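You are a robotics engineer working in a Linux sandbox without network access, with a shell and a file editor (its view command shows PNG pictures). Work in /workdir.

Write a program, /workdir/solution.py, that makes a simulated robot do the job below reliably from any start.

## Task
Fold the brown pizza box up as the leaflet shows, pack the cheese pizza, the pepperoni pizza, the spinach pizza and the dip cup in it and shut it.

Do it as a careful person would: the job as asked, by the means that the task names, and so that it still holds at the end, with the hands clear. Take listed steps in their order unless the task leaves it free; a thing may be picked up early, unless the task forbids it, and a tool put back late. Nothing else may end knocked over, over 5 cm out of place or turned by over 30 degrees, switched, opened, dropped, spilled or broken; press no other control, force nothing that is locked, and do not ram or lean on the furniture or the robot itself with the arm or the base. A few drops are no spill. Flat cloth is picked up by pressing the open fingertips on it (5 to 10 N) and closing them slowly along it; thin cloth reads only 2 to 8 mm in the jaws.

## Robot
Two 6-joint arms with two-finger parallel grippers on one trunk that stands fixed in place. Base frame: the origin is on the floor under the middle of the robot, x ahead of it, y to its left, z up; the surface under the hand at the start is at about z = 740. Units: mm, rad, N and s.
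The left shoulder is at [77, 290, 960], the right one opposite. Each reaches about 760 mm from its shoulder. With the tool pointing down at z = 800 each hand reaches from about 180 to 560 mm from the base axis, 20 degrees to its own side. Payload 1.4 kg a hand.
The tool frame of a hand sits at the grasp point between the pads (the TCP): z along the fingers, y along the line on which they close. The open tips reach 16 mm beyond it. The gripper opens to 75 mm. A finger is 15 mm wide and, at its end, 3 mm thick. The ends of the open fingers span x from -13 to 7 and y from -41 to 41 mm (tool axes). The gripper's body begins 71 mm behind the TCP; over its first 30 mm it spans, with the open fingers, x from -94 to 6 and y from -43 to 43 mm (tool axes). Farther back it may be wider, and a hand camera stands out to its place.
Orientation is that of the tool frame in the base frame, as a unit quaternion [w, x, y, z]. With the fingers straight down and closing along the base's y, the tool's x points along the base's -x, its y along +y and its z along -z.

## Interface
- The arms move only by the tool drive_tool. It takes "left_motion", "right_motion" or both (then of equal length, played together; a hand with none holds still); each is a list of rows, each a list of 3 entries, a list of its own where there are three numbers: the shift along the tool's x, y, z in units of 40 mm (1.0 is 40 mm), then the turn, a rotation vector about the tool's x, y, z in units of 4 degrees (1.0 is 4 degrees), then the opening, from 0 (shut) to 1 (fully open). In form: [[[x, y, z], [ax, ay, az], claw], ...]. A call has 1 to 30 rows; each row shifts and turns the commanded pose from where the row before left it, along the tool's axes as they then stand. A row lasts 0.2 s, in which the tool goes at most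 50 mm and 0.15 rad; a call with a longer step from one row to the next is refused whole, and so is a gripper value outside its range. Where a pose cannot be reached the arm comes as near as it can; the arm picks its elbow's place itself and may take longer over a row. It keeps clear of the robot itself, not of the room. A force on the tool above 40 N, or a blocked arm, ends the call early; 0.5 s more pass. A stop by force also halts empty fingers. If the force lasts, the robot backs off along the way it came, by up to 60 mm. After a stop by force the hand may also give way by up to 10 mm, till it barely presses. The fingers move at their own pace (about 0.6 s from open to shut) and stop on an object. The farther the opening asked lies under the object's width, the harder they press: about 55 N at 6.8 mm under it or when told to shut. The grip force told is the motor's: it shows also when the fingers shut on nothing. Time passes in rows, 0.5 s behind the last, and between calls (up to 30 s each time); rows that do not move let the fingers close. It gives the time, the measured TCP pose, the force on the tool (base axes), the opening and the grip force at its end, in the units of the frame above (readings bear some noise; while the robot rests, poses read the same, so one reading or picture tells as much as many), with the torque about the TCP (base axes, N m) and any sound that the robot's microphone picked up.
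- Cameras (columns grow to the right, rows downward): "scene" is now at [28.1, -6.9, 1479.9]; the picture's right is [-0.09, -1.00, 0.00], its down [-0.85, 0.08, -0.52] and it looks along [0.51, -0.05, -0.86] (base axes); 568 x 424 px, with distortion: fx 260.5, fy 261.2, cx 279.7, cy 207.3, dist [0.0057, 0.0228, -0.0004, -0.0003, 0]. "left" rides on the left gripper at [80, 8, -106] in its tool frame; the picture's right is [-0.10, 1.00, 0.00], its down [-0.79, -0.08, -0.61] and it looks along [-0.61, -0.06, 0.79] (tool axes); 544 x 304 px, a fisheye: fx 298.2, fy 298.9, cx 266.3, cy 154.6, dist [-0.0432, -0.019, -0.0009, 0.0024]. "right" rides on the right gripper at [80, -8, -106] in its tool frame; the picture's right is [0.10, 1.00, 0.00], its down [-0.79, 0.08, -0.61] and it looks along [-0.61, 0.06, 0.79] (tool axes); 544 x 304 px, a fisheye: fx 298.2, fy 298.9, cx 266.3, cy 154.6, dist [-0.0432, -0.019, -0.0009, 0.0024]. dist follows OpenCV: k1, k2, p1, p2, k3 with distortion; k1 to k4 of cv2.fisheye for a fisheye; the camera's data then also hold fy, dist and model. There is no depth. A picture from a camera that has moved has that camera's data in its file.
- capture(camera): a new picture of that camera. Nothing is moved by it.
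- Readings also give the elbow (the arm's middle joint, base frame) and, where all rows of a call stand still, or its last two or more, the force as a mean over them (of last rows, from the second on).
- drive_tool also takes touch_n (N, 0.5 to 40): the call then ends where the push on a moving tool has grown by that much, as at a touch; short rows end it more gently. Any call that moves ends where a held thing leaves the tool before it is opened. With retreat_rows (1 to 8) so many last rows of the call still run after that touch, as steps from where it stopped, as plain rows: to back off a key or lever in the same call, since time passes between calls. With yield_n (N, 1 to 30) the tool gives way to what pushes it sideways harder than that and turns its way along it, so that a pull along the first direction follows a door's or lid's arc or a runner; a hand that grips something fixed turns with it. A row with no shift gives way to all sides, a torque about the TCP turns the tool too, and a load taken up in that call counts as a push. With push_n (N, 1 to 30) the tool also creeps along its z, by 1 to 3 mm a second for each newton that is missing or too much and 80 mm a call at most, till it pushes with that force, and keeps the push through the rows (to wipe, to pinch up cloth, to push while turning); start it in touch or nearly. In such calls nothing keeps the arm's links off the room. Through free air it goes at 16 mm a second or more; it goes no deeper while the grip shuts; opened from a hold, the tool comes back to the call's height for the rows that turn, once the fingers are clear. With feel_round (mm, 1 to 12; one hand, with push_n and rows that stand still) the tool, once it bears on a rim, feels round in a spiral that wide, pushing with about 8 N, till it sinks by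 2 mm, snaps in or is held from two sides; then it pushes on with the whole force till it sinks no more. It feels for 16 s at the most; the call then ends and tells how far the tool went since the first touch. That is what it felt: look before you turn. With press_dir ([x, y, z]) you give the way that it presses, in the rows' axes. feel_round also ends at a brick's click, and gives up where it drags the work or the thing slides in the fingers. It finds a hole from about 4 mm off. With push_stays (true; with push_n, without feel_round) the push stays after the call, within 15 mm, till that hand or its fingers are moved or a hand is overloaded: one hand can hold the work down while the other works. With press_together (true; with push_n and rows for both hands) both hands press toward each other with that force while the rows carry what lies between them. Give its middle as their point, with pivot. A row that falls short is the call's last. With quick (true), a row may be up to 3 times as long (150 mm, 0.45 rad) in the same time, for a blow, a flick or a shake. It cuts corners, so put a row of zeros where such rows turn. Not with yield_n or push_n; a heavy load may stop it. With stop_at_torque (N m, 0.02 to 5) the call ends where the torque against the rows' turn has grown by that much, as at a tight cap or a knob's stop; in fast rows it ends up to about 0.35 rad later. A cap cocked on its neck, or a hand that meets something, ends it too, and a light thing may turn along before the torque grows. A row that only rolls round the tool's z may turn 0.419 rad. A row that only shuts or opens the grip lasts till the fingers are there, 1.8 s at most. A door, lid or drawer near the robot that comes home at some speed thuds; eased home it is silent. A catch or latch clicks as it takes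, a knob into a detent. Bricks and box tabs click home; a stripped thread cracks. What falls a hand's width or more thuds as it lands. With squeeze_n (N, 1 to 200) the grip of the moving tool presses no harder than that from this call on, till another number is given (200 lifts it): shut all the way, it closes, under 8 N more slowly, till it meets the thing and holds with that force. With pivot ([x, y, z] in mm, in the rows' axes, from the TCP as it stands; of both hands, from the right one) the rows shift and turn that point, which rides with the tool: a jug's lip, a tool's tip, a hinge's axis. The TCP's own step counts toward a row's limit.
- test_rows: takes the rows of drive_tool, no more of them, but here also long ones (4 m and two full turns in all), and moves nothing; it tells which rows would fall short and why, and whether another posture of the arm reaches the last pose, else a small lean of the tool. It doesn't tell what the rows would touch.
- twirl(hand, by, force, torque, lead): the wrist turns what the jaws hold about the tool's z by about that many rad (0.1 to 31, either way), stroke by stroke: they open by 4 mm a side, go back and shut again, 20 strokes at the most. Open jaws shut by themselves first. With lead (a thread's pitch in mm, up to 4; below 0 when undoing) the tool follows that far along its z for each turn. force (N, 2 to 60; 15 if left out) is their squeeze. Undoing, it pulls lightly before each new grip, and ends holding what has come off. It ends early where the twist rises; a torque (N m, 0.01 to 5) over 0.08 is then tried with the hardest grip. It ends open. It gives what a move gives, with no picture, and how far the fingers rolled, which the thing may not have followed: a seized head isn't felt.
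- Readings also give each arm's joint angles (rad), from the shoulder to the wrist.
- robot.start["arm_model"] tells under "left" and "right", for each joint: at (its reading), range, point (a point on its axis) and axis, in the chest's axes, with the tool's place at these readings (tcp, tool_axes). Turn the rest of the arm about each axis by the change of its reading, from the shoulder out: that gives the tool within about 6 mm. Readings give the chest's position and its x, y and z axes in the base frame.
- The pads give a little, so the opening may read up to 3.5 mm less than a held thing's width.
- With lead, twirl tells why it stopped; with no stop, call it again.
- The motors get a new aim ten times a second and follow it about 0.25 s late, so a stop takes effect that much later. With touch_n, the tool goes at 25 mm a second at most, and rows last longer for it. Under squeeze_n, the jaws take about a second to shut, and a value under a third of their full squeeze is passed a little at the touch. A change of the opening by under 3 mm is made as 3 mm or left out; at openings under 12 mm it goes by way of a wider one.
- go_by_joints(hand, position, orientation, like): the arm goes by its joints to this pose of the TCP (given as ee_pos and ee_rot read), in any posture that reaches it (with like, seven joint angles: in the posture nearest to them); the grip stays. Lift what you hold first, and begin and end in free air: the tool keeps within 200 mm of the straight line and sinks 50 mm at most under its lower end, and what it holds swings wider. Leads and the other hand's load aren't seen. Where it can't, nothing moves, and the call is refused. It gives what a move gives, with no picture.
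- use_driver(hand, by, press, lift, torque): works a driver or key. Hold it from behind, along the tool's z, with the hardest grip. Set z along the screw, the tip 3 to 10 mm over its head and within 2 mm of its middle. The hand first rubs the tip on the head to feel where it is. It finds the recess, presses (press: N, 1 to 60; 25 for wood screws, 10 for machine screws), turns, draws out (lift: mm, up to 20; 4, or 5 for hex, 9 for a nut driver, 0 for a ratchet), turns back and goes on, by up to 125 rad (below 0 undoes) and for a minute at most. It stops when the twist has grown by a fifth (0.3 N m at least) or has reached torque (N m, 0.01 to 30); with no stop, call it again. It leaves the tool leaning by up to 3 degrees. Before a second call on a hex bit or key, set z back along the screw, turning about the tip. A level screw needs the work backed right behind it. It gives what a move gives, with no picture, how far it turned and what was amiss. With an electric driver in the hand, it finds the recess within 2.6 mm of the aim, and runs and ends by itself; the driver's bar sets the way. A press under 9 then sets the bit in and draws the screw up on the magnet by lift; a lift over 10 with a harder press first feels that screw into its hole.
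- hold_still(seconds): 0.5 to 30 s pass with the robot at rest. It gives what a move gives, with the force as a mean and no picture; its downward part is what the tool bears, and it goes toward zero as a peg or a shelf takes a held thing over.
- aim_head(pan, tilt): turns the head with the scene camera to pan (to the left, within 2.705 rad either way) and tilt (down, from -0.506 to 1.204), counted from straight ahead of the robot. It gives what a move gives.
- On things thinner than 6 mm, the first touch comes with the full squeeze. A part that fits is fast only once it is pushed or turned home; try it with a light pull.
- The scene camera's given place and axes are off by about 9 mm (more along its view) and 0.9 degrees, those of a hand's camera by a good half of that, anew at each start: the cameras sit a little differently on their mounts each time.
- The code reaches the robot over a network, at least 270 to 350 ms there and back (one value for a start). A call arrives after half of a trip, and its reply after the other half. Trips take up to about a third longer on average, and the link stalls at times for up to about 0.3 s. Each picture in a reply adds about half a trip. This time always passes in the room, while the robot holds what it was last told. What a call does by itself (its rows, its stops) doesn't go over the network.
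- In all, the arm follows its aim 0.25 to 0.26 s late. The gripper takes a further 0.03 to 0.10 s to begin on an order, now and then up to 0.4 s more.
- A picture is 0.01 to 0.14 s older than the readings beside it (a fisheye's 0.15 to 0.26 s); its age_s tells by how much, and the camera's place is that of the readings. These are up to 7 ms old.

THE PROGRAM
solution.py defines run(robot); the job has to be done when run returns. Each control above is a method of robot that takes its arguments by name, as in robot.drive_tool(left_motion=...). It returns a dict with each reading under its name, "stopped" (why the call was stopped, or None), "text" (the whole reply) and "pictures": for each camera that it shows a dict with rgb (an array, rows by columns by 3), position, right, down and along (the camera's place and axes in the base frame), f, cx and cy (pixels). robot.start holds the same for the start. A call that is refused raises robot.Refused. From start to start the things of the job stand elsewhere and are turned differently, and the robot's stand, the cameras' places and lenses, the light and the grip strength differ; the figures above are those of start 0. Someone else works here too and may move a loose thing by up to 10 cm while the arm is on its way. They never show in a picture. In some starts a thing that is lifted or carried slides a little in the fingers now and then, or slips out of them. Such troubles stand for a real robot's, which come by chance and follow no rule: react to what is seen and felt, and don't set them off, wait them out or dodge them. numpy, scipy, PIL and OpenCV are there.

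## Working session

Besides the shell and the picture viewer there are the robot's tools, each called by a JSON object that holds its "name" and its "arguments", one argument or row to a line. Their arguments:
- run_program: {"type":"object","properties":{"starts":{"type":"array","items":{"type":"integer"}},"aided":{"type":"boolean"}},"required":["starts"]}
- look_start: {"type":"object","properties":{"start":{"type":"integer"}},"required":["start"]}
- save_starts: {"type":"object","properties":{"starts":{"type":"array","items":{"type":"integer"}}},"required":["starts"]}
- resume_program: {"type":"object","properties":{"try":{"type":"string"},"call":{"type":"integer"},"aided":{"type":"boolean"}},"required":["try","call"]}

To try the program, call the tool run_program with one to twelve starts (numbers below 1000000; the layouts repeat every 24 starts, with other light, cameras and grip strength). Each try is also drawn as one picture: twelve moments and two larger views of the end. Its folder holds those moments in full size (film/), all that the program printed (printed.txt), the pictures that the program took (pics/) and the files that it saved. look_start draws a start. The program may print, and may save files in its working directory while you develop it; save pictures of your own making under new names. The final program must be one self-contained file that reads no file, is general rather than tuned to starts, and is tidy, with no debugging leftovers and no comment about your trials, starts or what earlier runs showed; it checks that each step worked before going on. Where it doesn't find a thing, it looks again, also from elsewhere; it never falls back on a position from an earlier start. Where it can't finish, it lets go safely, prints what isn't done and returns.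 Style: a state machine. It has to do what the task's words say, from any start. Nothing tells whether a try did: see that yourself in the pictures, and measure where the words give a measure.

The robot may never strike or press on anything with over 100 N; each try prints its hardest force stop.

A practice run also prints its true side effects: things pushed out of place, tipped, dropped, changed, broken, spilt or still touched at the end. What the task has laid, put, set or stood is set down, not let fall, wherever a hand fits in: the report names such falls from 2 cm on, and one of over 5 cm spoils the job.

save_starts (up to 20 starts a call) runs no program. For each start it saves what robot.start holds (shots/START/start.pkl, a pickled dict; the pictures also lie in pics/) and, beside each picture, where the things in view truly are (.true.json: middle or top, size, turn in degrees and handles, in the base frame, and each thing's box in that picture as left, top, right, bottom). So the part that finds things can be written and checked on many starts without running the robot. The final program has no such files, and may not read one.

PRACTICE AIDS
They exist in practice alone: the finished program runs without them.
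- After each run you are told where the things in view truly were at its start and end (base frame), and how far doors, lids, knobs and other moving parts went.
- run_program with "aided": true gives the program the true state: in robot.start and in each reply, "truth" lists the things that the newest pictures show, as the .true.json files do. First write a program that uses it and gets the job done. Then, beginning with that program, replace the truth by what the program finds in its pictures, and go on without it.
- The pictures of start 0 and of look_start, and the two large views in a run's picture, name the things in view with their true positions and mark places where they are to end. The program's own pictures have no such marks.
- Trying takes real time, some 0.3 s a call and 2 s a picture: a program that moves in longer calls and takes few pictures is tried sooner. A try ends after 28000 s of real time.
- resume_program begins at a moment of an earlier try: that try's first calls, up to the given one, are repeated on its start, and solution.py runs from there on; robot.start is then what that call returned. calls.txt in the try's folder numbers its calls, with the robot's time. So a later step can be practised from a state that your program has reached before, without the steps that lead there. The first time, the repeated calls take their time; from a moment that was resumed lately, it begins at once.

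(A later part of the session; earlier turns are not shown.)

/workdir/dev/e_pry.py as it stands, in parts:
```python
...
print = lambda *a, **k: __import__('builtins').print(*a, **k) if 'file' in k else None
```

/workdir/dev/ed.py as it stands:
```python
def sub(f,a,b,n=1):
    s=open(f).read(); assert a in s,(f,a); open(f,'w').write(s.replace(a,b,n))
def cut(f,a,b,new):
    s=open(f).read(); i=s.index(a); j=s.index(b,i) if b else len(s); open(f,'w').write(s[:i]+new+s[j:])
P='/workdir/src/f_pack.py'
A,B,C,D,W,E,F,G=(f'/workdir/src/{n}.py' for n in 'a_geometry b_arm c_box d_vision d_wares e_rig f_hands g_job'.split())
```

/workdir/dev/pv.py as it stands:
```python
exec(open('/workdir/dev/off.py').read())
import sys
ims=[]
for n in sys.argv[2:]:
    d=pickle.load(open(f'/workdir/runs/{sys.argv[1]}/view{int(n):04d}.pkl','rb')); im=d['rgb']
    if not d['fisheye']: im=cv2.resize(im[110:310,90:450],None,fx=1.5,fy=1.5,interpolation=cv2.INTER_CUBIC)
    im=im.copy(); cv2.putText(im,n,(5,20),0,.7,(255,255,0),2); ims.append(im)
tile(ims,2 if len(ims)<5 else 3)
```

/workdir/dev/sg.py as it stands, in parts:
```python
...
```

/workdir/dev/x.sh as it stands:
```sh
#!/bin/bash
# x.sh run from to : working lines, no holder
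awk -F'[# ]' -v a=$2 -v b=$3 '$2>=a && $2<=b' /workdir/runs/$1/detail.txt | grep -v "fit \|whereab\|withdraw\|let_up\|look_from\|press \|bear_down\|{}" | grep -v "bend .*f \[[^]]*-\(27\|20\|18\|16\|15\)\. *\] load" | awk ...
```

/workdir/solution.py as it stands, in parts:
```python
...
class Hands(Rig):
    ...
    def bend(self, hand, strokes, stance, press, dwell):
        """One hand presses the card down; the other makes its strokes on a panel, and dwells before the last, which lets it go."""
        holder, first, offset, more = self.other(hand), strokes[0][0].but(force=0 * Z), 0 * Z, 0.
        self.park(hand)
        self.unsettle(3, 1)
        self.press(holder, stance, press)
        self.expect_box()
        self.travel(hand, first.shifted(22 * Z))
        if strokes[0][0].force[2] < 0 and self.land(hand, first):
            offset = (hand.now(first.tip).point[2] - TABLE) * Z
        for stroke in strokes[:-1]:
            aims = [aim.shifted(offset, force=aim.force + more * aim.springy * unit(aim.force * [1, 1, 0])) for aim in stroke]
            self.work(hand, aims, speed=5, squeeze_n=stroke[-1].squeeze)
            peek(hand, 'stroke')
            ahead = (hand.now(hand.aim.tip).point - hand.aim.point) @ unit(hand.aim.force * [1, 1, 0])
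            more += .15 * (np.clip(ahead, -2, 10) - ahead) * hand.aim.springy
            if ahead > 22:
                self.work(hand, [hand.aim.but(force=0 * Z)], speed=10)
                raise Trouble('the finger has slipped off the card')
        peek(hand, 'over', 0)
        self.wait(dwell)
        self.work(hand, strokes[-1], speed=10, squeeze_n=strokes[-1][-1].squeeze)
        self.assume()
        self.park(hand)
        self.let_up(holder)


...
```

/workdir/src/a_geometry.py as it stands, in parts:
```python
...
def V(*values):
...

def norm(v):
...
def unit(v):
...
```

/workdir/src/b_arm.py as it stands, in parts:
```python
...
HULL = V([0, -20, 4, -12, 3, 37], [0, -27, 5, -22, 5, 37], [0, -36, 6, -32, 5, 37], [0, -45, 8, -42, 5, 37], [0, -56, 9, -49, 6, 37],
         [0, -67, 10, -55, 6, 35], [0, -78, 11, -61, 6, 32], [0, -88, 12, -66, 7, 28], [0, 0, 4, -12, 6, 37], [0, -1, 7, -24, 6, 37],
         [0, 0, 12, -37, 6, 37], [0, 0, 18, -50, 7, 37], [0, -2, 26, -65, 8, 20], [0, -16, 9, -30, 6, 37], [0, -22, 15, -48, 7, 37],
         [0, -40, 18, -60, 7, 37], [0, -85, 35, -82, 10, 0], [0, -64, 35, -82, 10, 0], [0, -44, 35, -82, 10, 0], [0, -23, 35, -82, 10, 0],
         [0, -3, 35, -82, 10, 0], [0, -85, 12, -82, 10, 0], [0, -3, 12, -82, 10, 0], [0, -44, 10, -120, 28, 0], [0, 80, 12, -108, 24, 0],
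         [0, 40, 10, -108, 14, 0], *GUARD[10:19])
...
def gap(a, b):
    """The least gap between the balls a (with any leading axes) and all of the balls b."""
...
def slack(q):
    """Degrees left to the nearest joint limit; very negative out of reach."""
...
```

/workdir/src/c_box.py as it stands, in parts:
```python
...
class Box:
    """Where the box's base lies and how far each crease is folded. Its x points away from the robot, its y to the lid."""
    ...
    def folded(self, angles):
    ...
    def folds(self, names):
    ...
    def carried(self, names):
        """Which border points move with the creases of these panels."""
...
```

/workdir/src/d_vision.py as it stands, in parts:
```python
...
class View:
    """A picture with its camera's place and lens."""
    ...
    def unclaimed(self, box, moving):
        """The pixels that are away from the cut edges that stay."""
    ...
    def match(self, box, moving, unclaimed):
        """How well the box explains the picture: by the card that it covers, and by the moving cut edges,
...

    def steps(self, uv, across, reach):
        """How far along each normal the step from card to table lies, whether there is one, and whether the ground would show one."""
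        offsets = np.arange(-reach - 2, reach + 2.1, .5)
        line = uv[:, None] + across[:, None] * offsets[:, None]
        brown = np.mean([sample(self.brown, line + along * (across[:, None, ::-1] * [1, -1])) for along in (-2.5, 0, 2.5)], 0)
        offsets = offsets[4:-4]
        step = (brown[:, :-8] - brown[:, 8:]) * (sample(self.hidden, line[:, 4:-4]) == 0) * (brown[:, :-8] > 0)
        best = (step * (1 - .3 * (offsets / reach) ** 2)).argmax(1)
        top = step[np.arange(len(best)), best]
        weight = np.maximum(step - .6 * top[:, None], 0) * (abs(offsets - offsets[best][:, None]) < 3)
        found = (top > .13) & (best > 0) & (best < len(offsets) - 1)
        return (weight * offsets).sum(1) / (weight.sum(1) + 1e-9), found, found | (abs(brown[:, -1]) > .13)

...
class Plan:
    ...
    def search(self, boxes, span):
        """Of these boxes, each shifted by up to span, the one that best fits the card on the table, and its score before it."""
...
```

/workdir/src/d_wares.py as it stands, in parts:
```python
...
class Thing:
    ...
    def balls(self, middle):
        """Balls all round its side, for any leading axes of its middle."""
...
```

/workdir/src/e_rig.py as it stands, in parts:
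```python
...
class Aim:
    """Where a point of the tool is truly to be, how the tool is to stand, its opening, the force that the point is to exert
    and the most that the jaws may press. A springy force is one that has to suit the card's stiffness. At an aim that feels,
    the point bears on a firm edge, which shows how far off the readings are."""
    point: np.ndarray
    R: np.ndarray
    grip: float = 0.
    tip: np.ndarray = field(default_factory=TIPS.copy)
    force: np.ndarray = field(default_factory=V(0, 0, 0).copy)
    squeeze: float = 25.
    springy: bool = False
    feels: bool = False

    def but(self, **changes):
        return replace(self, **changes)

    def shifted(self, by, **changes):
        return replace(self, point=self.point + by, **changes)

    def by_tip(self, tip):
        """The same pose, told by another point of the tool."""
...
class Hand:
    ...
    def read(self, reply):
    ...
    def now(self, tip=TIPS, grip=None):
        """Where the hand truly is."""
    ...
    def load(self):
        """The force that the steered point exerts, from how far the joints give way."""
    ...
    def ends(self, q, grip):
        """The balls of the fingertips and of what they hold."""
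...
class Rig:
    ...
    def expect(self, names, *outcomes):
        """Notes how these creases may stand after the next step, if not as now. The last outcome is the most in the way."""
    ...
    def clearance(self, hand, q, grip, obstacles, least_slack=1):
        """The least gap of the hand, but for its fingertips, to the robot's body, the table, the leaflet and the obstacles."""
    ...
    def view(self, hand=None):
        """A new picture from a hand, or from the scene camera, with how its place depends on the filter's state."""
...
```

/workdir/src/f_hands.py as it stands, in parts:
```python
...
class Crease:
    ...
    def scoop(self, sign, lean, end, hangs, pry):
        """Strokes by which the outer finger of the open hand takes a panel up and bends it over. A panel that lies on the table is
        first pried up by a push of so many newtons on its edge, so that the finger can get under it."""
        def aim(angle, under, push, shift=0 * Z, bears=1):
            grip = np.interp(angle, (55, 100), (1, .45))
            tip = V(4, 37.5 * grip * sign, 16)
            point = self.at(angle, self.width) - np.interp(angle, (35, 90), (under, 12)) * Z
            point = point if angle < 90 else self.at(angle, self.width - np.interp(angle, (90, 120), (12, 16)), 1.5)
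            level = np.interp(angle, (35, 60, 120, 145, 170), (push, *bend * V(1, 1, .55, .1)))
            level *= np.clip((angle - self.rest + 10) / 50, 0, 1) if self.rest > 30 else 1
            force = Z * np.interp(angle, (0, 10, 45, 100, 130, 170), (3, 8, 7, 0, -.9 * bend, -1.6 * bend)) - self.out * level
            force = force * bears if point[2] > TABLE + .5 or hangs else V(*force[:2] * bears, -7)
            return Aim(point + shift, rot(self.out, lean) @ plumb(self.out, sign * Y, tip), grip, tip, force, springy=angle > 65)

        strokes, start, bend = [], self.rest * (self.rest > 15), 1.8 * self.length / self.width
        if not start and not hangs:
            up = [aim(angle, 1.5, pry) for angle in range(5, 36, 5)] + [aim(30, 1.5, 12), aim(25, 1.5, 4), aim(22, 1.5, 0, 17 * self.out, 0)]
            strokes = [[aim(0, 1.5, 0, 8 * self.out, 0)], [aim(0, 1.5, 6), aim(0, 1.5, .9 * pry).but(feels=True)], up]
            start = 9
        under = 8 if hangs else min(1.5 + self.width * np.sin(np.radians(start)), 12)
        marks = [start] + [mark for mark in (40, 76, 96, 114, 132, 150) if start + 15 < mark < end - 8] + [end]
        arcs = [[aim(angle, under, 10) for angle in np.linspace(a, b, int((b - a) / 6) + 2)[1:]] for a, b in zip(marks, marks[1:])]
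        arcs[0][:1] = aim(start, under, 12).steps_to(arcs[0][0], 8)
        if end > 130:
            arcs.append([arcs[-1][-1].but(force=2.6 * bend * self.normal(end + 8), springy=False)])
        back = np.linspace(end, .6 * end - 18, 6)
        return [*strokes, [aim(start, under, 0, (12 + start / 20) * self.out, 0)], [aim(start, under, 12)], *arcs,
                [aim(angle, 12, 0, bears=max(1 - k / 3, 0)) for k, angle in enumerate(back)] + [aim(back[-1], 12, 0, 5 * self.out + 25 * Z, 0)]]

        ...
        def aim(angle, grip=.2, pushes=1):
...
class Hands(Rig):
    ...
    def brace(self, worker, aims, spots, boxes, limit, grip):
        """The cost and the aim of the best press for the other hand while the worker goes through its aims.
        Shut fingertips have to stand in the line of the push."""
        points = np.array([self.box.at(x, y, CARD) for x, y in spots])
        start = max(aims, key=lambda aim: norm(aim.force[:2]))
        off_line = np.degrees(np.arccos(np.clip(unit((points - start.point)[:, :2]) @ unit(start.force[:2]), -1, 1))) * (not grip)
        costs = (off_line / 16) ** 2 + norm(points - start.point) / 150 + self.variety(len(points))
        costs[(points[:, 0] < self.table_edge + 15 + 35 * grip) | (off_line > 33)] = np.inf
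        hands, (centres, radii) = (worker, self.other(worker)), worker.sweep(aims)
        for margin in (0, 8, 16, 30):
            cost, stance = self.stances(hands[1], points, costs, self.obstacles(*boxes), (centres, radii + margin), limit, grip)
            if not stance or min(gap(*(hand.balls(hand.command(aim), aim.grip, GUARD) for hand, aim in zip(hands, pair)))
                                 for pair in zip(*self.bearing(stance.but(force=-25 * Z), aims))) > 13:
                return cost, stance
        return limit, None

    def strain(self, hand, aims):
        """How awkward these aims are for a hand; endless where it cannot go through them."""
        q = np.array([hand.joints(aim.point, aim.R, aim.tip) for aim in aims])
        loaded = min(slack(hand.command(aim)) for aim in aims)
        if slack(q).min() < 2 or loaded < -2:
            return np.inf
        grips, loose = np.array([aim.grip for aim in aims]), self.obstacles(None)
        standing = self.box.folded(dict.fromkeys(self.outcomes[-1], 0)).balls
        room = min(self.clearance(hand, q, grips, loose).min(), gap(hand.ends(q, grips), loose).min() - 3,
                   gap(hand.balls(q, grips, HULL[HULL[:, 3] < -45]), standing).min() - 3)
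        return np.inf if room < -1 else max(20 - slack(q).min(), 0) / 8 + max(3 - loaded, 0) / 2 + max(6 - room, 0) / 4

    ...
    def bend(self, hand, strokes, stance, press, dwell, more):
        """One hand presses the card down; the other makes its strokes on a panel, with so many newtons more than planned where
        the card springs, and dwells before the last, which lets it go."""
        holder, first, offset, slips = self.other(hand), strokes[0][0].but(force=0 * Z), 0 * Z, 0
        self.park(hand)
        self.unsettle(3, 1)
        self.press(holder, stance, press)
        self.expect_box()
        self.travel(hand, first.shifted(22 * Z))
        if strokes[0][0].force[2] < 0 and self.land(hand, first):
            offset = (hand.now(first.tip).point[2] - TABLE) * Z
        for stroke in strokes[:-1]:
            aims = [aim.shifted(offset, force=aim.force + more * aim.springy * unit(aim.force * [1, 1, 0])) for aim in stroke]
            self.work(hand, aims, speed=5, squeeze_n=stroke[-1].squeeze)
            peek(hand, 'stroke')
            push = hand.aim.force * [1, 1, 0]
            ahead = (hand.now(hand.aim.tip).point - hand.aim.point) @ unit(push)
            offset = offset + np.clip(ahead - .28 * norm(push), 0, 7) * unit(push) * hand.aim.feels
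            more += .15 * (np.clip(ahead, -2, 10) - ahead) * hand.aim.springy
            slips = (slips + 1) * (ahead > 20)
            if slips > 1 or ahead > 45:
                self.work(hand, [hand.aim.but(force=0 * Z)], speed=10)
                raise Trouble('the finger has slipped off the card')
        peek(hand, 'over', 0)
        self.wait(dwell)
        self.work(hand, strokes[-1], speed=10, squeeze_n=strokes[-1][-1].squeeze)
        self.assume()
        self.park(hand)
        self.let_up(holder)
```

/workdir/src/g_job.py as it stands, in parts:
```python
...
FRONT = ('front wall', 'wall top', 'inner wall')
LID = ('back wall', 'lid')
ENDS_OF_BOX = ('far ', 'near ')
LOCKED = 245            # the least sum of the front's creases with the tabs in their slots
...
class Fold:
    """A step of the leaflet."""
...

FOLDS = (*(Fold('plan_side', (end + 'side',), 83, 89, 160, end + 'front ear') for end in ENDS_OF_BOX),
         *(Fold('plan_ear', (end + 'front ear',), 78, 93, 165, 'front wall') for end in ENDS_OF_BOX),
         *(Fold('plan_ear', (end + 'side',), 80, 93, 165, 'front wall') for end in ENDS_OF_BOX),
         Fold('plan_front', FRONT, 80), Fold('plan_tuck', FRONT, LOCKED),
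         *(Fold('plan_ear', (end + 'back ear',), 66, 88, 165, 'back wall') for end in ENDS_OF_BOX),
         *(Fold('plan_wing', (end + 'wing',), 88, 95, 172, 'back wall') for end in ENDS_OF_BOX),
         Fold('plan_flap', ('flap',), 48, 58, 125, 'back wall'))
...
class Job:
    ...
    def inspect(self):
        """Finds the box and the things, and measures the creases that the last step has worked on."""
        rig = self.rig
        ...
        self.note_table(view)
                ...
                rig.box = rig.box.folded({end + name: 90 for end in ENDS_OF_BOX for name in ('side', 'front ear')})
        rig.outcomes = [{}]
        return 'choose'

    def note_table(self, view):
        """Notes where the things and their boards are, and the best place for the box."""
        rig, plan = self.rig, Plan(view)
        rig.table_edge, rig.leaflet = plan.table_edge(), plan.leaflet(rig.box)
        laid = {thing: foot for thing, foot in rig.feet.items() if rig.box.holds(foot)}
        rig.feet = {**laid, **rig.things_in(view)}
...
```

View /tmp/m.png

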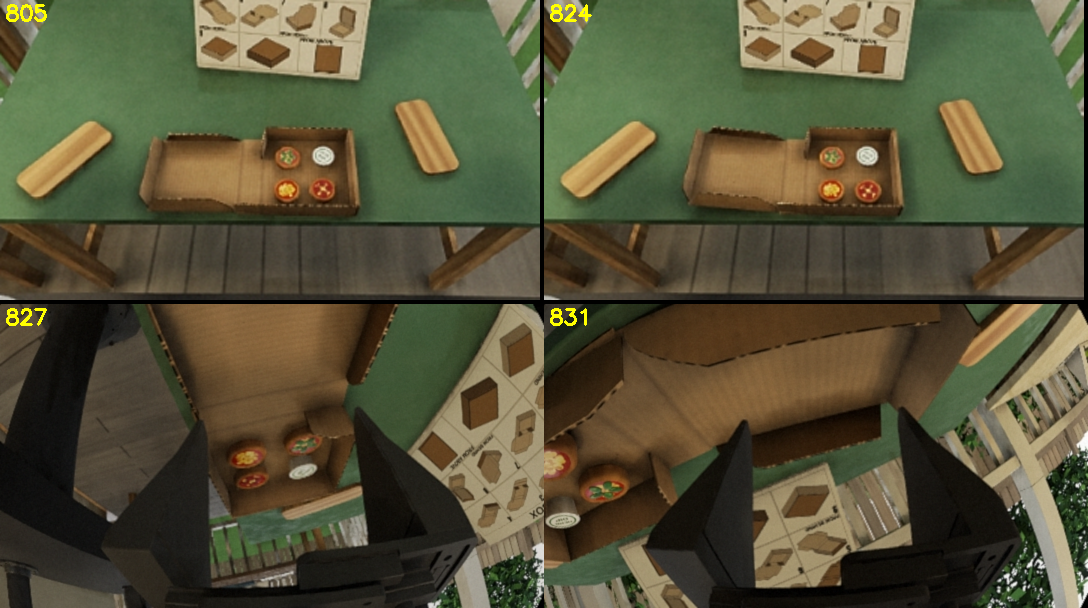

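```bash
cd /workdir; for s in 1 3 6 7 10 13 21 22; do echo "== $s"; python3 - $s <<'E'
import sys,glob,pickle
s=sys.argv[1]; last={}; out=[]
marks={int(l.split()[0][1:]):l.split()[2] for l in open(f'/workdir/runs/085_start{s}/detail.txt') if ' == ' in l}
for f in sorted(glob.glob(f'/workdir/runs/085_start{s}/view*.pkl')):
    d=pickle.load(open(f,'rb')); n=int(f[-8:-4])
    for k,v in (d['fresh'] or {}).items():
        if ('back ear' in k or 'wing' in k or k=='flap') and last.get(k,0)>45 and abs(v-last[k])>5: out.append(f"#{n}({marks[max(m for m in marks if m<n)]}) {k} {last[k]:.0f}>{v:.0f}")
        last[k]=v
print('; '.join(out))
E
done
```

```text
== 1
#306(ear) far back ear 142>83; #333(ear) near back ear 152>91; #369(wing) far wing 172>104; #404(wing) near wing 91>71; #430(wing) near wing 71>172; #436(wing) near wing 172>104; #474(flap) flap 109>66; #589(lid) far back ear 83>90; #598(lid) flap 66>80; #598(lid) far back ear 90>83; #602(lid) flap 80>66
== 3
#343(ear) far back ear 134>78; #381(ear) near back ear 150>90; #435(wing) far wing 172>104
== 6
#494(ear) far back ear 139>83; #521(ear) near back ear 150>89; #556(wing) far wing 172>104; #589(wing) near wing 87>56; #616(wing) near back ear 89>5; #616(wing) near wing 56>89; #623(wing) near wing 89>72; #647(wing) near wing 72>172; #654(wing) near wing 172>104; #689(flap) flap 125>75
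== 7
#431(ear) far back ear 141>84; #459(ear) near back ear 155>92; #495(wing) far wing 172>104; #529(wing) near wing 172>104; #562(flap) flap 120>72; #692(lid) far back ear 84>90
== 10
#290(ear) far back ear 135>81; #317(ear) near back ear 147>88; #358(wing) far wing 172>104; #477(wing) near wing 172>104; #509(flap) flap 120>71; #606(lid) far back ear 80>90; #615(lid) far back ear 90>84; #628(shut) far back ear 84>90; #632(shut) flap 71>100; #634(shut) flap 100>106; #636(shut) flap 106>101; #640(shut) flap 98>93
== 13
#311(ear) far back ear 141>84; #338(ear) near back ear 146>87; #375(wing) far wing 172>104; #471(wing) near wing 86>61; #493(wing) near wing 61>172; #502(wing) near wing 172>104; #536(flap) flap 112>67; #657(lid) far back ear 84>90; #685(shut) flap 67>101; #693(shut) flap 95>90
== 21
#307(ear) far back ear 140>80; #332(ear) near back ear 152>90; #372(wing) far wing 172>104; #400(wing) near wing 172>104; #433(flap) flap 116>69; #552(lid) far back ear 80>90; #561(lid) far back ear 90>85; #574(shut) far back ear 84>90; #578(shut) flap 69>99; #586(shut) flap 92>87
== 22
#396(ear) far back ear 131>78; #423(ear) near back ear 147>88; #462(wing) far wing 172>104; #583(wing) near wing 172>104; #638(flap) flap 105>62; #799(lid) near back ear 88>98; #799(lid) far back ear 78>100; #808(lid) near back ear 98>88; #808(lid) far back ear 100>83; #831(shut) far back ear 83>88; #849(shut) flap 65>24; #876(shut) flap 47>101; #880(shut) flap 102>96; #882(shut) flap 96>88
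```

```bash
cd /workdir; grep "^#\(564\|597\|631\) team" runs/085_start6/detail.txt;  W=140 dev/x.sh 085_start6 564 660 | grep -v place
```

```text
#564 team 3.6 right [-135.7  265.    -6.5] [0.18, 0.48, -0.86] holder [ 35. 270.   3.] [-0.17, -0.42, -0.89]
#597 team 3.9 right [-123.6  240.    25.5] [0.18, 0.48, -0.86] holder [ 35. 250.   3.] [-0.17, -0.42, -0.89]
#631 team 4.3 right [-116.9  265.    28.9] [0.15, 0.48, -0.86] holder [ 35. 270.   3.] [-0.0, -0.35, -0.94]
#564 got 103/104
#564 {far wing: 104}
#564 == wing t=1662
#564 team 3.6 right [-135.7 265 -6.5] [0.18, 0.48, -0.86] holder [35 270 3] [-0.17, -0.42, -0.89]
#567 land l [35 270 2] off [-1.6 2.1 0.3] f [0 0 0] load [0.3 -0.8 0.6] F [-2 -0.1 5.2]
#573 r [-135.7 265 -6.5] off [-0.3 1.3 3.6] f [0 0 0] load [0.9 2 -4.9] F [-1.3 -3.6 2.1]
#574 r [-127.7 265 -6.5] off [13.8 1.5 7.1] f [12 0.4 3] load [10.1 4.6 -4.6] F [-8.2 -1 1.4]
#575 r [-118.2 265 19.3] off [9.4 2.2 3.2] f [9.5 0.3 7.1] load [7.4 1.6 5.3] F [-7.9 -3 -6.5]
#576 r [-96.8 265 30] off [10.6 1.9 8.3] f [7.6 0.3 3.1] load [6.7 4.3 -5.2] F [-10.4 -11.6 2.7]
#577 r [-85.6 265 29.4] off [7.8 2.8 7.8] f [7.5 0.3 0.5] load [7.1 3.5 -6.5] F [-9.7 -9.6 3.4]
#578 r [-78 265 25.4] off [4.5 3.4 5.4] f [7.5 0.3 -3.2] load [7.2 1.7 -7.3] F [-11.1 -9.6 4.9]
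#579 r [-71.6 265 20.9] off [-2.6 3.3 2.2] f [5.8 0.3 -7.1] load [6.7 0.2 -8.2] F [-10.6 -6.9 5.6]
#580 r [-64.8 265 12.5] off [-14.9 -2.2 -5.5] f [2.5 0.1 -10.4] load [5.4 -0.6 -6.1] F [-3.1 6.3 5]
#581 r [-64.8 265 12.5] off [-15 -3.4 -7.9] f [5 0.3 -19] load [7.4 -0.9 -12.7] F [-11.2 -5.4 11.7]
#582 over {near wing: 87}
#584 r [-101.6 265 54] off [-0.1 2.2 -1.8] f [0 0 0] load [-0.5 -2 3.4] F [4.1 6.3 -2.3]
#597 got 55/56
#597 {near wing: 56}
#597 == wing t=1774
#597 team 3.9 right [-123.6 240 25.5] [0.18, 0.48, -0.86] holder [35 250 3] [-0.17, -0.42, -0.89]
#601 land l [35 250 0.3] off [-1.7 2 1.7] f [0 0 0] load [0.5 -1 -0.8] F [-0.5 0.4 7.6]
#607 r [-123.6 240 25.5] off [-0.7 1.9 4.8] f [0 0 0] load [1.6 3 -6.8] F [0 -0.6 3]
#608 r [-110.1 240 25.5] off [6.3 9.3 11.6] f [1.7 0.1 5.7] load [2.1 2 -4.2] F [-4.5 -7.2 0.8]
#609 r [-96.8 240 30] off [10.6 8.7 9.9] f [4.6 0.4 3.1] load [3.2 1 -3.4] F [-5.5 -6.2 0.1]
#610 r [-85.6 240 29.4] off [14 8 9.6] f [7.4 0.6 0.5] load [4.8 0.9 -4.8] F [-8.6 -8.4 2.6]
#611 r [-78 240 25.4] off [13.1 8.3 8.7] f [6.7 0.6 -3.2] load [4.5 0.9 -7.5] F [-6.4 -8.3 5.8]
#612 r [-71.6 240 20.9] off [5.5 5.5 3.4] f [4.5 0.4 -7.1] load [3.5 -0.2 -7.5] F [-5.1 -5.2 5.6]
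#613 r [-66.3 240 15.1] off [-13.9 2.2 -1.7] f [2 0.2 -9.5] load [5.2 -1 -7.8] F [-5.1 1.4 5.2]
#614 r [-62.7 240 6.4] off [-19 -2 -1.4] f [1.1 0.1 -12.1] load [5.5 0.6 -12.6] F [-6.4 0 12]
#615 r [-62.7 240 6.4] off [-20.6 -2.5 -3.6] f [0 0 -19.7] load [4.2 -0.2 -17.6] F [-7.4 -5.2 20.1]
#616 over {near back ear: 5, near wing: 89}
#618 r [-95.4 240 55.1] off [0 3.4 -1] f [0 0 0] load [-0.2 -1.3 2.8] F [3.4 5.3 -2.6]
#631 got 68/72
#631 {near wing: 72}
#631 == wing t=1883
#631 team 4.3 right [-116.9 265 28.9] [0.15, 0.48, -0.86] holder [35 270 3] [-0.0, -0.35, -0.94]
#634 land l [35 270 2] off [-2.9 1.5 -0.4] f [0 0 0] load [0.5 -0.2 3] F [-4.5 1 5.8]
#639 r [-116.8 265 28.9] off [-0.1 0.7 4.3] f [0 0 0] load [1.3 3.1 -6] F [-1.2 -3.8 2.5]
#640 r [-102 265 28.9] off [7.3 11.8 10.8] f [1.5 0.1 4] load [1.5 0.9 -2.6] F [-5.7 -10.6 1]
#641 r [-85.6 265 29.4] off [12.7 8.5 9.5] f [5.7 0.2 0.5] load [4.2 1.9 -5.2] F [-5.8 -6.7 1.3]
#642 r [-78 265 25.4] off [14.4 7.5 7.3] f [7.1 0.3 -3.2] load [4.1 -0.2 -5.3] F [-1.8 3.3 5.4]
#643 r [-71.6 265 20.9] off [9.9 5.8 3.7] f [4.8 0.2 -7.1] load [2.5 -0.9 -6.8] F [-6.8 -7.7 5]
#644 r [-66.3 265 15.1] off [7.6 6.5 1.8] f [2.3 0.1 -9.5] load [0.7 -1 -7.7] F [-4.5 -7.1 5.8]
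#645 r [-62.7 265 6.4] off [1.9 6.9 2.9] f [-0.4 0 -12.1] load [-0.3 -0.7 -12.3] F [-2.5 -5 12.5]
#646 r [-62.7 265 6.4] off [-0.2 5.9 0.6] f [0 0 -19.7] load [0.3 -1 -18.2] F [-0.8 -4 18.1]
#647 over {near wing: 172}
#649 r [-95.4 265 55.1] off [-0.4 3.6 -1.5] f [0 0 0] load [0.2 -0.9 2.8] F [2.7 4.8 -3.2]
```

```bash
cd /workdir; cat src/b_arm.py; python3 dev/pv.py 085_start6 $(ls runs/085_start6/view061[0-9].pkl | sed 's/.*view//; s/.pkl//')
```

```text
# ---------------------------------------------------------------- the arms' geometry

WRIST = V(-44, 0, -166)                          # where the last two joint axes meet, in tool axes
TIPS = V(2, 0, 16)                               # the end of the shut fingers
PADS = V(1, 0, 10)                               # the middle of what they hold
STIFFNESS = V(290, 400, 260, 20, 18, 8)          # of the joints, N m / rad
LOWEST = np.radians([-150, -88, 22, -88, -88, -118])
HIGHEST = np.radians([150, 118, 175, 88, 88, 118])


class Arm:
    """Closed-form kinematics of one arm. Joints: swing, shoulder, elbow, wrist pitch, wrist tilt, roll (rad); all take arrays."""
    UPPER, FORE, DROP, BEND = 264., 252.2, 74., np.radians(13.77)

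    def __init__(self, side):
        self.side = side
        self.base = V(60, 300 * side, 960)

    def links(self, q):
        """Axes of the upper arm, forearm, wrist link and tool, and the places of shoulder, elbow, wrist pitch, wrist and TCP."""
        q = np.moveaxis(np.asarray(q, float), -1, 0)
        swing = spin(Z, q[0])
        upper, fore, drop = (swing @ spin(Y, a) for a in (q[1], q[1] + q[2] - self.BEND, q[1] + q[2] + q[3]))
        tool = drop @ spin(X, q[4]) @ spin(Z, q[5])
        shoulder = self.base + 20 * swing[..., 0]
        elbow = shoulder + self.UPPER * upper[..., 2]
        pitch = elbow + self.FORE * fore[..., 2]
        wrist = pitch + self.DROP * drop[..., 2]
        return (upper, fore, drop, tool), (shoulder, elbow, pitch, wrist, wrist - tool @ WRIST)

    def pose(self, q):
        axes, places = self.links(q)
        return places[4], axes[3]

    def joints(self, p, R):
        """Joint angles for a pose of the TCP; NaN where it is too far."""
        w = p + R @ WRIST - self.base
        swing = np.arctan2(w[..., 1], w[..., 0])
        M = spin(Z, -swing) @ R
        pitch = np.arctan2(M[..., 0, 2], M[..., 2, 2]) % (2 * np.pi)
        out, up = np.hypot(w[..., 0], w[..., 1]) - 20 - self.DROP * np.sin(pitch), w[..., 2] - self.DROP * np.cos(pitch)
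        c = (out ** 2 + up ** 2 - self.UPPER ** 2 - self.FORE ** 2) / (2 * self.UPPER * self.FORE)
        bend = np.arccos(np.where(abs(c) <= 1, c, np.nan))
        shoulder = np.arctan2(out, up) - np.arctan2(self.FORE * np.sin(bend), self.UPPER + self.FORE * np.cos(bend))
        elbow = bend + self.BEND
        return np.stack([swing, shoulder, elbow, pitch - shoulder - elbow, -np.arcsin(np.clip(M[..., 1, 2], -1, 1)),
                         np.arctan2(M[..., 1, 0], M[..., 1, 1])], -1)

    def jacobian(self, q, point):
        """How a point of the tool moves (mm) and how the tool turns (rad) for each rad of each joint."""
        (upper, _, drop, tool), (shoulder, elbow, pitch, wrist, _) = self.links(q)
        axes = np.array([Z, upper[:, 1], upper[:, 1], upper[:, 1], drop[:, 0], tool[:, 2]])
        return np.r_[np.cross(axes, point - np.array([self.base, shoulder, elbow, pitch, wrist, wrist])).T, axes.T]

    def balls(self, q, grip, table):
        """Centres and radii of the balls in a table like GUARD."""
        (_, fore, drop, tool), (_, _, pitch, wrist, tcp) = self.links(q)
        link = np.tile(table[:, 0].astype(int), 2)
        half = table[:, 1:4] + np.multiply.outer(grip, table[:, 5])[..., None] * Y
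        axes, origins = np.stack([tool, drop, fore], -3), np.stack([tcp, wrist, pitch], -2)
        return origins[..., link, :] + apply(axes[..., link, :, :], np.concatenate([half, half * [1, -1, 1]], -2)), np.tile(table[:, 4], 2)


# Pairs of balls, left and right of a link (0 tool, 1 wrist link, 2 forearm): link, x, y, z, radius, more y with open fingers.
# GUARD is what the robot keeps clear of itself, HULL what must not touch the room; HULL leaves out the fingers' ENDS.
GUARD = V([0, -16, 3, 5, 6, 37], [0, -9, 21, -21, 4, 37], [0, 1, 28, -61, 4, 37], [0, -87, 22, -58, 11, 36], [0, -94, 19, -83, 6, 5],
          [0, -20, 41, -96, 4, 0], [0, -46, 0, -156, 31, 2], [0, 89, 0, -131, 8, 0], [0, 86, 7, -108, 5, 0], [0, 28, 10, -117, 2, 0],
          [1, -74, 7, 7, 25, 0], [1, -12, 5, -34, 35, 0], [1, 16, 18, -4, 12, 0], [1, -71, 4, -21, 28, 0],
          [2, 1, 6, 4, 43, 0], [2, 21, 17, -4, 26, 0], [2, 12, 6, -46, 23, 0], [2, -18, 0, -41, 40, 0], [2, -28, 0, -104, 34, 0],
          [2, -33, 7, -150, 33, 0], [2, -47, 36, -210, 53, 0], [2, -3, 30, -252, 49, 0])
HULL = V([0, -20, 4, -12, 3, 37], [0, -27, 5, -22, 5, 37], [0, -36, 6, -32, 5, 37], [0, -45, 8, -42, 5, 37], [0, -56, 9, -49, 6, 37],
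         [0, -67, 10, -55, 6, 35], [0, -78, 11, -61, 6, 32], [0, -88, 12, -66, 7, 28], [0, 0, 4, -12, 6, 37], [0, -1, 7, -24, 6, 37],
         [0, 0, 12, -37, 6, 37], [0, 0, 18, -50, 7, 37], [0, -2, 26, -65, 8, 20], [0, -16, 9, -30, 6, 37], [0, -22, 15, -48, 7, 37],
         [0, -40, 18, -60, 7, 37], [0, -85, 35, -82, 10, 0], [0, -64, 35, -82, 10, 0], [0, -44, 35, -82, 10, 0], [0, -23, 35, -82, 10, 0],
         [0, -3, 35, -82, 10, 0], [0, -85, 12, -82, 10, 0], [0, -3, 12, -82, 10, 0], [0, -44, 10, -120, 28, 0], [0, 80, 12, -108, 24, 0],
         [0, 40, 10, -108, 14, 0], *GUARD[10:19])
ENDS = V([0, 0, 2, 11, 6, 37], [0, -10, 2, 4, 6, 37])


def joined(*parts):
    """Several sets of balls as one."""
    return np.concatenate([centres for centres, _ in parts], -2), np.concatenate([np.broadcast_to(radii, centres.shape[-2]) for centres, radii in parts])


def gap(a, b):
    """The least gap between the balls a (with any leading axes) and all of the balls b."""
    points, centres, radii = a[0].reshape(-1, 3), b[0].reshape(-1, 3), np.broadcast_to(b[1], b[0].shape[:-1]).ravel()
    least = [(cdist(part, centres) - radii).min(1, initial=999) for part in np.array_split(points, len(points) // 500 + 1)]
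    return (np.concatenate(least).reshape(a[0].shape[:-1]) - a[1]).min(-1)


def body_gap(balls):
    """The least gap to the plate that carries the arms and to their mounts."""
    (x, y, z), radii = np.moveaxis(balls[0], -1, 0), balls[1]
    plate = np.hypot(np.maximum(x - 164, 0), np.maximum(abs(z - 831) - 37, 0))
    mounts = np.hypot(np.maximum(np.hypot(x - 60, abs(y) - 300) - 69, 0), np.maximum(abs(z - 930) - 60, 0))
    return (np.minimum(plate, mounts) - radii).min(-1)


def plumb(way, tool_way=X, tip=TIPS):
    """Tool axes that put this point of the tool straight below the wrist, with that axis of the tool toward that way."""
    return frame(-Z, way) @ frame(tip - WRIST, tool_way).T


def slack(q):
    """Degrees left to the nearest joint limit; very negative out of reach."""
    return np.nan_to_num(np.degrees(np.minimum(q - LOWEST, HIGHEST - q).min(-1)), nan=-999)
```

View /tmp/m.png

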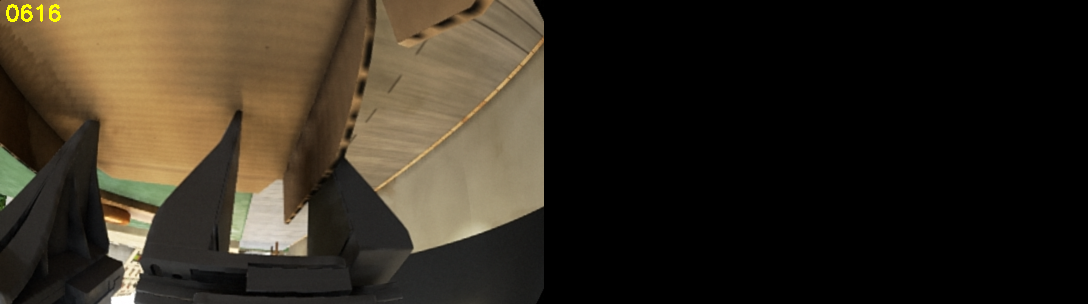

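```bash
cd /workdir; cat > dev/arc.py <<'E'
import re,sys,glob
import numpy as np
for d in sorted(sum((glob.glob(f'/workdir/runs/{a}_start*') for a in sys.argv[1:]),[])):
    row=[]
    for l in open(d+'/detail.txt'):
        if ' == ' in l: step=l.split()[2]; row=[]; n=l.split()[0]
        if ' team ' in l: h=l.split()[3][0]
        m=re.search(r'bend (.) aim \[(.*?)\] off \[(.*?)\] f \[(.*?)\] load \[(.*?)\]',l)
        if m and step in('side','wing') and m[1]==h:
            a,o,f=(np.array(m[i].split(),float) for i in (2,3,4)); s=-np.sign(a[0])
            if abs(a[0])<101 and a[2]<45: row.append(f'{o[0]*s:3.0f}/{f[0]*s:.1f}'); end='near' if s>0 else 'far '
        if ' got ' in l and row: print(d[-7:].strip('_star').ljust(2),n,end,step,h,l.split()[2],' '.join(row)); row=[]
E
python3 dev/arc.py 085 | sort -k3,4 | cut -c1-120
```

```text
1  #87 far  side r 91/91   6/6.9  10/6.9   6/5.4   1/3.4   4/7.3
10 #67 far  side r 92/91   8/6.9  13/6.9   7/4.9   2/2.9   7/7.3
13 #66 far  side r 94/94   6/6.9  11/6.9   5/5.3   2/3.3   6/7.3
21 #90 far  side l 91/92   4/6.9   9/6.9   6/5.4   1/3.4   4/7.3
22 #46 far  side r 94/94   6/6.9   8/6.9   2/5.4  -2/3.4   3/7.3
3  #68 far  side r 93/95   5/6.9  11/6.9   6/5.2   2/3.2   6/7.3
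6  #210 far  side r 93/94   5/6.9  10/6.9   6/5.4   2/3.4   7/7.3
7  #173 far  side r 92/93   5/6.9   9/6.9   6/5.4   2/3.4   5/7.3
1  #338 far  wing l 104/104  -1/7.6   1/7.6   8/7.6   7/5.9   3/2.5   4/5.0
10 #322 far  wing l 102/104   4/7.6   4/7.6  11/7.6   9/5.7   5/2.3   6/5.0
13 #343 far  wing l 103/104  -6/7.6  10/8.2  13/8.2  10/6.1   5/2.7   7/5.0
21 #337 far  wing r 103/104  -7/7.6  10/8.2  10/8.1  10/6.5   9/3.0  11/5.0
22 #428 far  wing l 104/104  -0/7.6  -0/7.6   6/7.6   6/5.9   2/2.5   3/5.0
3  #397 far  wing l 105/104   4/7.6   8/7.6  13/7.6  10/5.5   6/2.0   8/5.0
6  #526 far  wing l 103/104  -8/7.6   2/8.6  10/8.6   8/6.9   4/3.5   5/5.0
7  #464 far  wing l 104/104  -7/7.6   9/8.4  10/8.4   9/6.8   4/3.3   5/5.0
1  #127 near side r 90/88  10/6.9  10/6.8   9/5.2   3/3.3   5/7.3
10 #105 near side l 92/91   8/6.9  10/6.9   8/5.4   4/3.4   6/7.3
13 #105 near side l 20/14   0/0.0
13 #134 near side l 87/86  10/6.9  11/6.9  10/5.0   1/2.9   3/7.3
21 #129 near side r 91/91   5/6.9   6/6.9   7/5.4   2/3.4   5/7.3
22 #117 near side l 94/95  11/6.9  12/6.8   9/5.0   5/3.1   8/7.3
3  #108 near side l 93/93  12/6.9  12/6.6  10/4.7   6/2.7   9/7.3
6  #269 near side r 89/88  11/6.9  12/6.5  10/4.4   3/2.1   5/7.3
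7  #252 near side r 95/94  10/6.9  11/6.9   7/5.3   4/3.3   7/7.3
1  #377 near wing l 75/71   7/7.6  10/7.6  10/7.2   9/5.3 -18/1.7 -17/5.0
1  #412 near wing r 105/104   5/1.5  10/4.8  14/7.4   8/5.1   6/2.7   2/-0.0   0/0.0
10 #453 near wing r 108/104   9/7.6   6/7.6   7/7.6   9/5.9   7/2.5   8/5.0
13 #438 near wing r 63/61  12/7.6  12/7.1   9/6.7   5/5.0 -13/1.6 -13/5.0
13 #476 near wing r 104/104  13/6.5  12/7.1  10/5.2   9/2.7   6/-0.1   4/0.0
21 #377 near wing l 105/104   3/7.6  10/7.6  13/7.6  12/5.5  10/1.7  12/5.0
22 #559 near wing r 105/104   8/7.6   8/7.6  12/7.6  14/5.7  10/1.7  12/5.0
6  #564 near wing r 55/56  11/7.6   8/7.5   4/7.5  -3/5.8 -15/2.5 -15/5.0
6  #597 near wing r 68/72  11/4.6  14/7.4  13/6.7   6/4.5 -14/2.0 -19/1.1 -21/0.0
6  #631 near wing r 105/104  13/5.7  14/7.1  10/4.8   8/2.3   2/-0.4  -0/0.0
7  #503 near wing r 104/104   8/7.6  11/7.6  14/7.3  14/5.0   9/0.9  11/5.0
```

```bash
cd /workdir; cat > /tmp/e5.py <<'E'
exec(open('/workdir/dev/ed.py').read())
sub(F,"aim(0, 1.5, .9 * pry).but(feels=True)]","aim(0, 1.5, .9 * pry)]")
sub(E,''' At an aim that feels,
    the point bears on a firm edge, which shows how far off the readings are."""''','"""')
sub(E,"    feels: bool = False\n","")
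sub(F,'''            push = hand.aim.force * [1, 1, 0]
            ahead = (hand.now(hand.aim.tip).point - hand.aim.point) @ unit(push)
            offset = offset + np.clip(ahead - .28 * norm(push), 0, 7) * unit(push) * hand.aim.feels
            more += .15 * (np.clip(ahead, -2, 10) - ahead) * hand.aim.springy
''','''            ahead = (hand.now(hand.aim.tip).point - hand.aim.point) @ unit(hand.aim.force * [1, 1, 0])
            more += .15 * (np.clip(ahead, 0, 12) - ahead) * hand.aim.springy
''')
sub(F,"V(1, 1, .55, .1)","V(1, 1, .74, .32)")
sub(F,"aim(22, 1.5, 0, 17 * self.out, 0)","aim(22, 1.5, 0, 15 * self.out, 0)")
sub(F,'''        room = min(self.clearance(hand, q, grips, loose).min(), gap(hand.ends(q, grips), loose).min() - 3,
                   gap(hand.balls(q, grips, HULL[HULL[:, 3] < -45]), standing).min() - 3)
        return np.inf if room < -1 else max(20 - slack(q).min(), 0) / 8 + max(3 - loaded, 0) / 2 + max(6 - room, 0) / 4''',
'''        over = gap(hand.balls(q, grips, HULL[HULL[:, 3] < -45]), standing).min()
        room = min(self.clearance(hand, q, grips, loose).min(), gap(hand.ends(q, grips), loose).min() - 3, over - 3)
        return np.inf if room < -1 else max(20 - slack(q).min(), 0) / 8 + max(3 - loaded, 0) / 2 + max(6 - room, 0) / 4 + max(22 - over, 0) / 10''')
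E
python3 /tmp/e5.py; cat dev/ev.py | head -30; cat > dev/kn.py <<'E'
exec(open('/workdir/dev/sg.py').read().split("if __name__")[0])
cv2.setNumThreads(1)
R={}
for f in sorted(glob.glob('/workdir/runs/085_start*/insp*.pkl')):
    d=pickle.load(open(f,'rb')); w=d['views'][0]
    v=View(dict(rgb=w['rgb'],position=w['p'],right=w['R'][:,0],down=w['R'][:,1],along=w['R'][:,2],f=w['f'][0],fy=w['f'][1],cx=w['c'][0],cy=w['c'][1],dist=w['dist']))
    box=Box(*d['box'])
    for fold in FOLDS:
        name=fold.creases[0]
        if len(fold.creases)==1 and box.angles[name]>45 and box.angles[fold.before]<30:
            mv=box.carried([name]); mask=v.unclaimed(box,mv)
            s=v.match(box.folded({name:8}),mv,mask)-v.match(box,mv,mask)
            R.setdefault(name,[]).append((round(s),f[-20:-4],round(d['stale'].get(name,-1))))
for k,l in R.items(): l.sort(); print(k,len(l),'median',l[len(l)//2][0],l[-7:])
E
python3 dev/kn.py
```

```text
exec(open('/workdir/dev/ins.py').read().split("if __name__")[0])
from multiprocessing import Pool
cv2.setNumThreads(1)
if os.environ.get('PATCH'): exec(open(os.environ['PATCH']).read())
def one(f):
    d=load(f); T=d['true']; c=d['creases']
    if not all(n in T for n in c): return None
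    vs=[mkview(v) for v in d['views']]; b=Box(*d['box']); s=Box(*d['seen'])
    guesses=[b.folded(o) for o in d['outcomes']]; out=[]
    if kind(d)=='front ear' and len(d['free'])==1: d['free'].append(c[0].replace('front ear','side'))
    for k in WHICH:
        g=fold_to_fit([vs[j] for j in k if j<len(vs)]+[vs[0]],guesses,d['free']); out.append([round(g.angles[n]) for n in c])
    return kind(d),d['name'],[round(T[n]) for n in c],out
WHICH=eval(os.environ.get('WHICH','[[1],[2]]'))
if __name__=='__main__':
    F=[f for f in files(os.environ.get('PAT','0[7-9][0-9]')) if not sys.argv[1:] or kind(load(f)) in sys.argv[1:]]
    R=collections.defaultdict(list)
    for r in Pool(2).map(one,F):
        if r: R[r[0]].append(r[1:])
    for k,r in R.items():
        for j in range(len(WHICH)):
            e=np.array([sum(x[2][j])-sum(x[1]) for x in r]); print(k,j,len(r),'bias',np.median(e),'abs',np.percentile(abs(e),[50,80]),*[f'{x[0]} {sum(x[2][j])}/{sum(x[1])}' for x,y in zip(r,e) if abs(y)>6])
far side 54 median -304 [(-254, 'start10/insp0142', 91), (-254, 'start10/insp0142', 91), (-249, 'start22/insp0227', 92), (-117, '_start6/insp0302', 82), (-117, '_start6/insp0302', 82), (-77, '_start6/insp0347', 82), (-77, '_start6/insp0347', 82)]
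near side 42 median -739 [(-346, '_start7/insp0285', 94), (-329, '_start7/insp0342', 92), (-214, '_start3/insp0142', 93), (-214, '_start3/insp0142', 93), (-207, '_start3/insp0169', 93), (-207, '_start3/insp0169', 93), (-199, '_start3/insp0196', 92)]
far front ear 16 median -93 [(-93, '_start6/insp0375', 93), (-93, 'start13/insp0224', 90), (-91, '_start7/insp0314', 84), (-91, '_start7/insp0342', 84), (-88, 'start21/insp0218', 89), (-87, 'start22/insp0179', 92), (-85, 'start22/insp0227', 85)]
near front ear 8 median -21 [(-30, '_start7/insp0342', 90), (-25, 'start10/insp0198', 89), (-24, 'start21/insp0218', 89), (-21, '_start1/insp0215', 89), (-20, 'start13/insp0224', 90), (-16, 'start22/insp0227', 95), (-7, '_start6/insp0402', 90)]
far back ear 55 median -86 [(-74, 'start10/insp0395', 80), (-73, 'start22/insp0470', 78), (-70, 'start22/insp0559', 78), (-70, 'start22/insp0591', 78), (-69, 'start22/insp0401', 78), (-69, 'start22/insp0428', 78), (-53, '_start1/insp0603', 83)]
near back ear 47 median -8 [(3, 'start10/insp0363', 88), (3, 'start10/insp0485', 87), (5, 'start22/insp0646', 88), (24, '_start6/insp0662', 5), (25, '_start6/insp0697', 5), (26, '_start6/insp0631', 5), (26, '_start6/insp0832', 8)]
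far wing 39 median -240 [(-231, 'start13/insp0438', 104), (-229, 'start13/insp0380', 104), (-229, 'start22/insp0470', 104), (-217, 'start22/insp0559', 103), (-216, 'start22/insp0591', 103), (-208, 'start22/insp0646', 103), (-45, '_start1/insp0603', 103)]
near wing 20 median -340 [(-331, 'start21/insp0441', 104), (-324, '_start7/insp0570', 104), (-322, '_start1/insp0444', 104), (-310, '_start1/insp0482', 104), (-183, 'start13/insp0476', 61), (-96, '_start1/insp0603', 103), (-32, '_start1/insp0412', 71)]
flap 9 median -155 [(-174, 'start10/insp0517', 71), (-166, '_start7/insp0570', 72), (-155, 'start13/insp0544', 67), (-148, '_start6/insp0697', 75), (-145, '_start1/insp0482', 66), (-127, 'start22/insp0646', 62), (216, '_start1/insp0603', 66)]
```

```bash
cd /workdir; cat > /tmp/e6.py <<'E'
exec(open('/workdir/dev/ed.py').read())
sub(G,'''        rig.outcomes = [{}]
        return 'choose'
''','''        rig.outcomes = [{}]
        for fold in BACK_EARS:
            if fold.creases[0] not in free and rig.box.folds(LID) < 20 and rig.box.folds(fold.creases) > 60 and view.shows_undone(rig.box, *fold.creases):
                self.fold = fold
                rig.expect(fold.creases, [45], [8])
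                return 'inspect'
        return 'choose'
''')
sub(G,"FOLDS = (*(","BACK_EARS = [Fold('plan_ear', (end + 'back ear',), 66, 88, 165, 'back wall') for end in ENDS_OF_BOX]\nFOLDS = (*(")
sub(G,'''Fold('plan_tuck', FRONT, LOCKED),
         *(Fold('plan_ear', (end + 'back ear',), 66, 88, 165, 'back wall') for end in ENDS_OF_BOX),
''','''Fold('plan_tuck', FRONT, LOCKED), *BACK_EARS,
''')
sub(G,'''measures the creases that the last step has worked on."""''','''measures the creases that the last step has worked on, and any back ear that it has knocked."""''')
sub(D,'''    def steps(self, uv''','''    def shows_undone(self, box, name):
        """Whether the picture is better explained with that crease all but flat."""
        moving = box.carried([name])
        mask = self.unclaimed(box, moving)
        return self.match(box.folded({name: 8}), moving, mask) > self.match(box, moving, mask) + 12

    def steps(self, uv''')
sub(F,'''        hands, (centres, radii) = (worker''','''        for thing, foot in self.feet.items():
            costs[norm(points - foot) < thing.width / 2 + 12 + 37 * grip] = np.inf
        hands, (centres, radii) = (worker''')
E
python3 /tmp/e6.py; for s in 1 7 10 13 21 22; do n=$(grep "== lid" runs/085_start$s/detail.txt | tail -1 | cut -d' ' -f1 | tr -d '#'); [ $s = 1 -o $s = 7 ] && n=$(grep "== lid" runs/085_start$s/detail.txt | tail -2 | head -1 | cut -d' ' -f1 | tr -d '#'); echo "-- $s"; W=150 dev/x.sh 085_start$s $n $((n+36)) | grep -A4 "team\| 13[0-9].[0-9] 4[0-9]" | grep "team\|over\| 1[23][0-9].[0-9] 4\| 9[0-9].[0-9] 5";  grep " got " runs/085_start$s/detail.txt | awk -F'[# ]' -v n=$n '$2>n' | head -1; done
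```

```text
-- 1
#568 team 5.2 left [0 346.3 50.4] [0.25, -0.34, -0.91] holder [0 -12 3] [0.25, 0.25, -0.94]
#587 l [0 130.1 42.7] off [-2.1 -0.1 -2.2] f [0 -2.2 1.1] load [0.2 -1.5 1.8] F [-0.9 3.7 1.2]
#588 l [0 94.8 54.6] off [-2.5 -0.8 -3.2] f [0 -3.9 -1] load [0 -2 -0.6] F [-0.7 2.5 -1.9]
#589 over {lid: 7, back wall: 89, far back ear: 90}
#603 got 9/32 60/5
-- 7
#669 team 5.8 left [0 344.5 51] [0.24, -0.31, -0.92] holder [8 -12 3] [0.25, 0.25, -0.94]
#690 l [0 130.1 42.7] off [-2.4 0.5 -1.7] f [0.1 -2.2 1.1] load [1.4 -4.2 0.6] F [-2.5 5 2]
#691 l [0 94.8 54.6] off [-2.9 1.7 -3.4] f [0.3 -3.9 -1] load [1.6 -8.1 -2.3] F [-1.4 7.6 2.2]
#692 over {back wall: 90, lid: 6, far back ear: 90}
#706 got 31/40 15/6
-- 10
#586 team 5.0 left [0 344.7 50.9] [0.26, -0.3, -0.92] holder [0 -12 3] [0.25, 0.25, -0.94]
#604 l [0 130.1 42.7] off [-1.6 3.2 -0.8] f [0 -2.2 1.1] load [2.8 -14 -3.3] F [-1.6 4.7 3]
#605 l [0 94.8 54.6] off [-3.4 1.7 -1.3] f [0 -3.9 -1] load [1.9 -10.8 -4.6] F [-1.9 3.7 2.6]
#606 over {far side: 89, lid: 17, far back ear: 90, back wall: 88}
#620 got 39/40 15/14
-- 13
#636 team 5.9 left [0 347.8 49.8] [0.25, -0.37, -0.9] holder [0 -12 3] [-0.0, 0.49, -0.87]
#655 l [0 130.1 42.7] off [-4.9 1.7 3.5] f [0 -2.2 1.1] load [3.2 -9.6 -1.7] F [-2.9 5.2 2.9]
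#656 l [0 94.8 54.6] off [-4.9 0.5 2.7] f [0 -3.9 -1] load [2 -6.9 -2.5] F [-1.2 3.8 3]
#657 over {near back ear: 90, back wall: 90, far side: 90, far back ear: 90, lid: 14}
#671 got 38/40 12/10
-- 21
#531 team 5.6 right [0 345.5 50.7] [0.24, 0.33, -0.91] holder [0 -12 3] [0.25, -0.25, -0.94]
#550 r [0 130.1 42.7] off [-5.3 0.6 -2.8] f [0 -2.2 1.1] load [1.1 -2.3 1.9] F [-2.4 5.2 4.5]
#551 r [0 94.8 54.6] off [-5.9 0.7 -3.9] f [0 -3.9 -1] load [0.2 -3 -1] F [-1.6 8.6 -0.8]
#552 over {back wall: 90, lid: 18, far back ear: 90}
#566 got 42/38 14/16
-- 22
#778 team 4.6 left [0 351 48.3] [0.24, -0.43, -0.87] holder [0 -12 3] [0.17, 0.42, -0.89]
#797 l [0 130.1 42.7] off [1.1 2.8 5.2] f [0 -2.2 1.1] load [4.6 -13.6 -4.3] F [-1.4 5.7 4.9]
#798 l [0 94.8 54.6] off [1.9 -0.4 15.8] f [0 -3.9 -1] load [3.6 -18.8 -13.4] F [2.4 12.1 10.4]
#799 over {near back ear: 98, back wall: 65, lid: 61, far wing: 108, far back ear: 100}
#813 got 35/26 29/40
```

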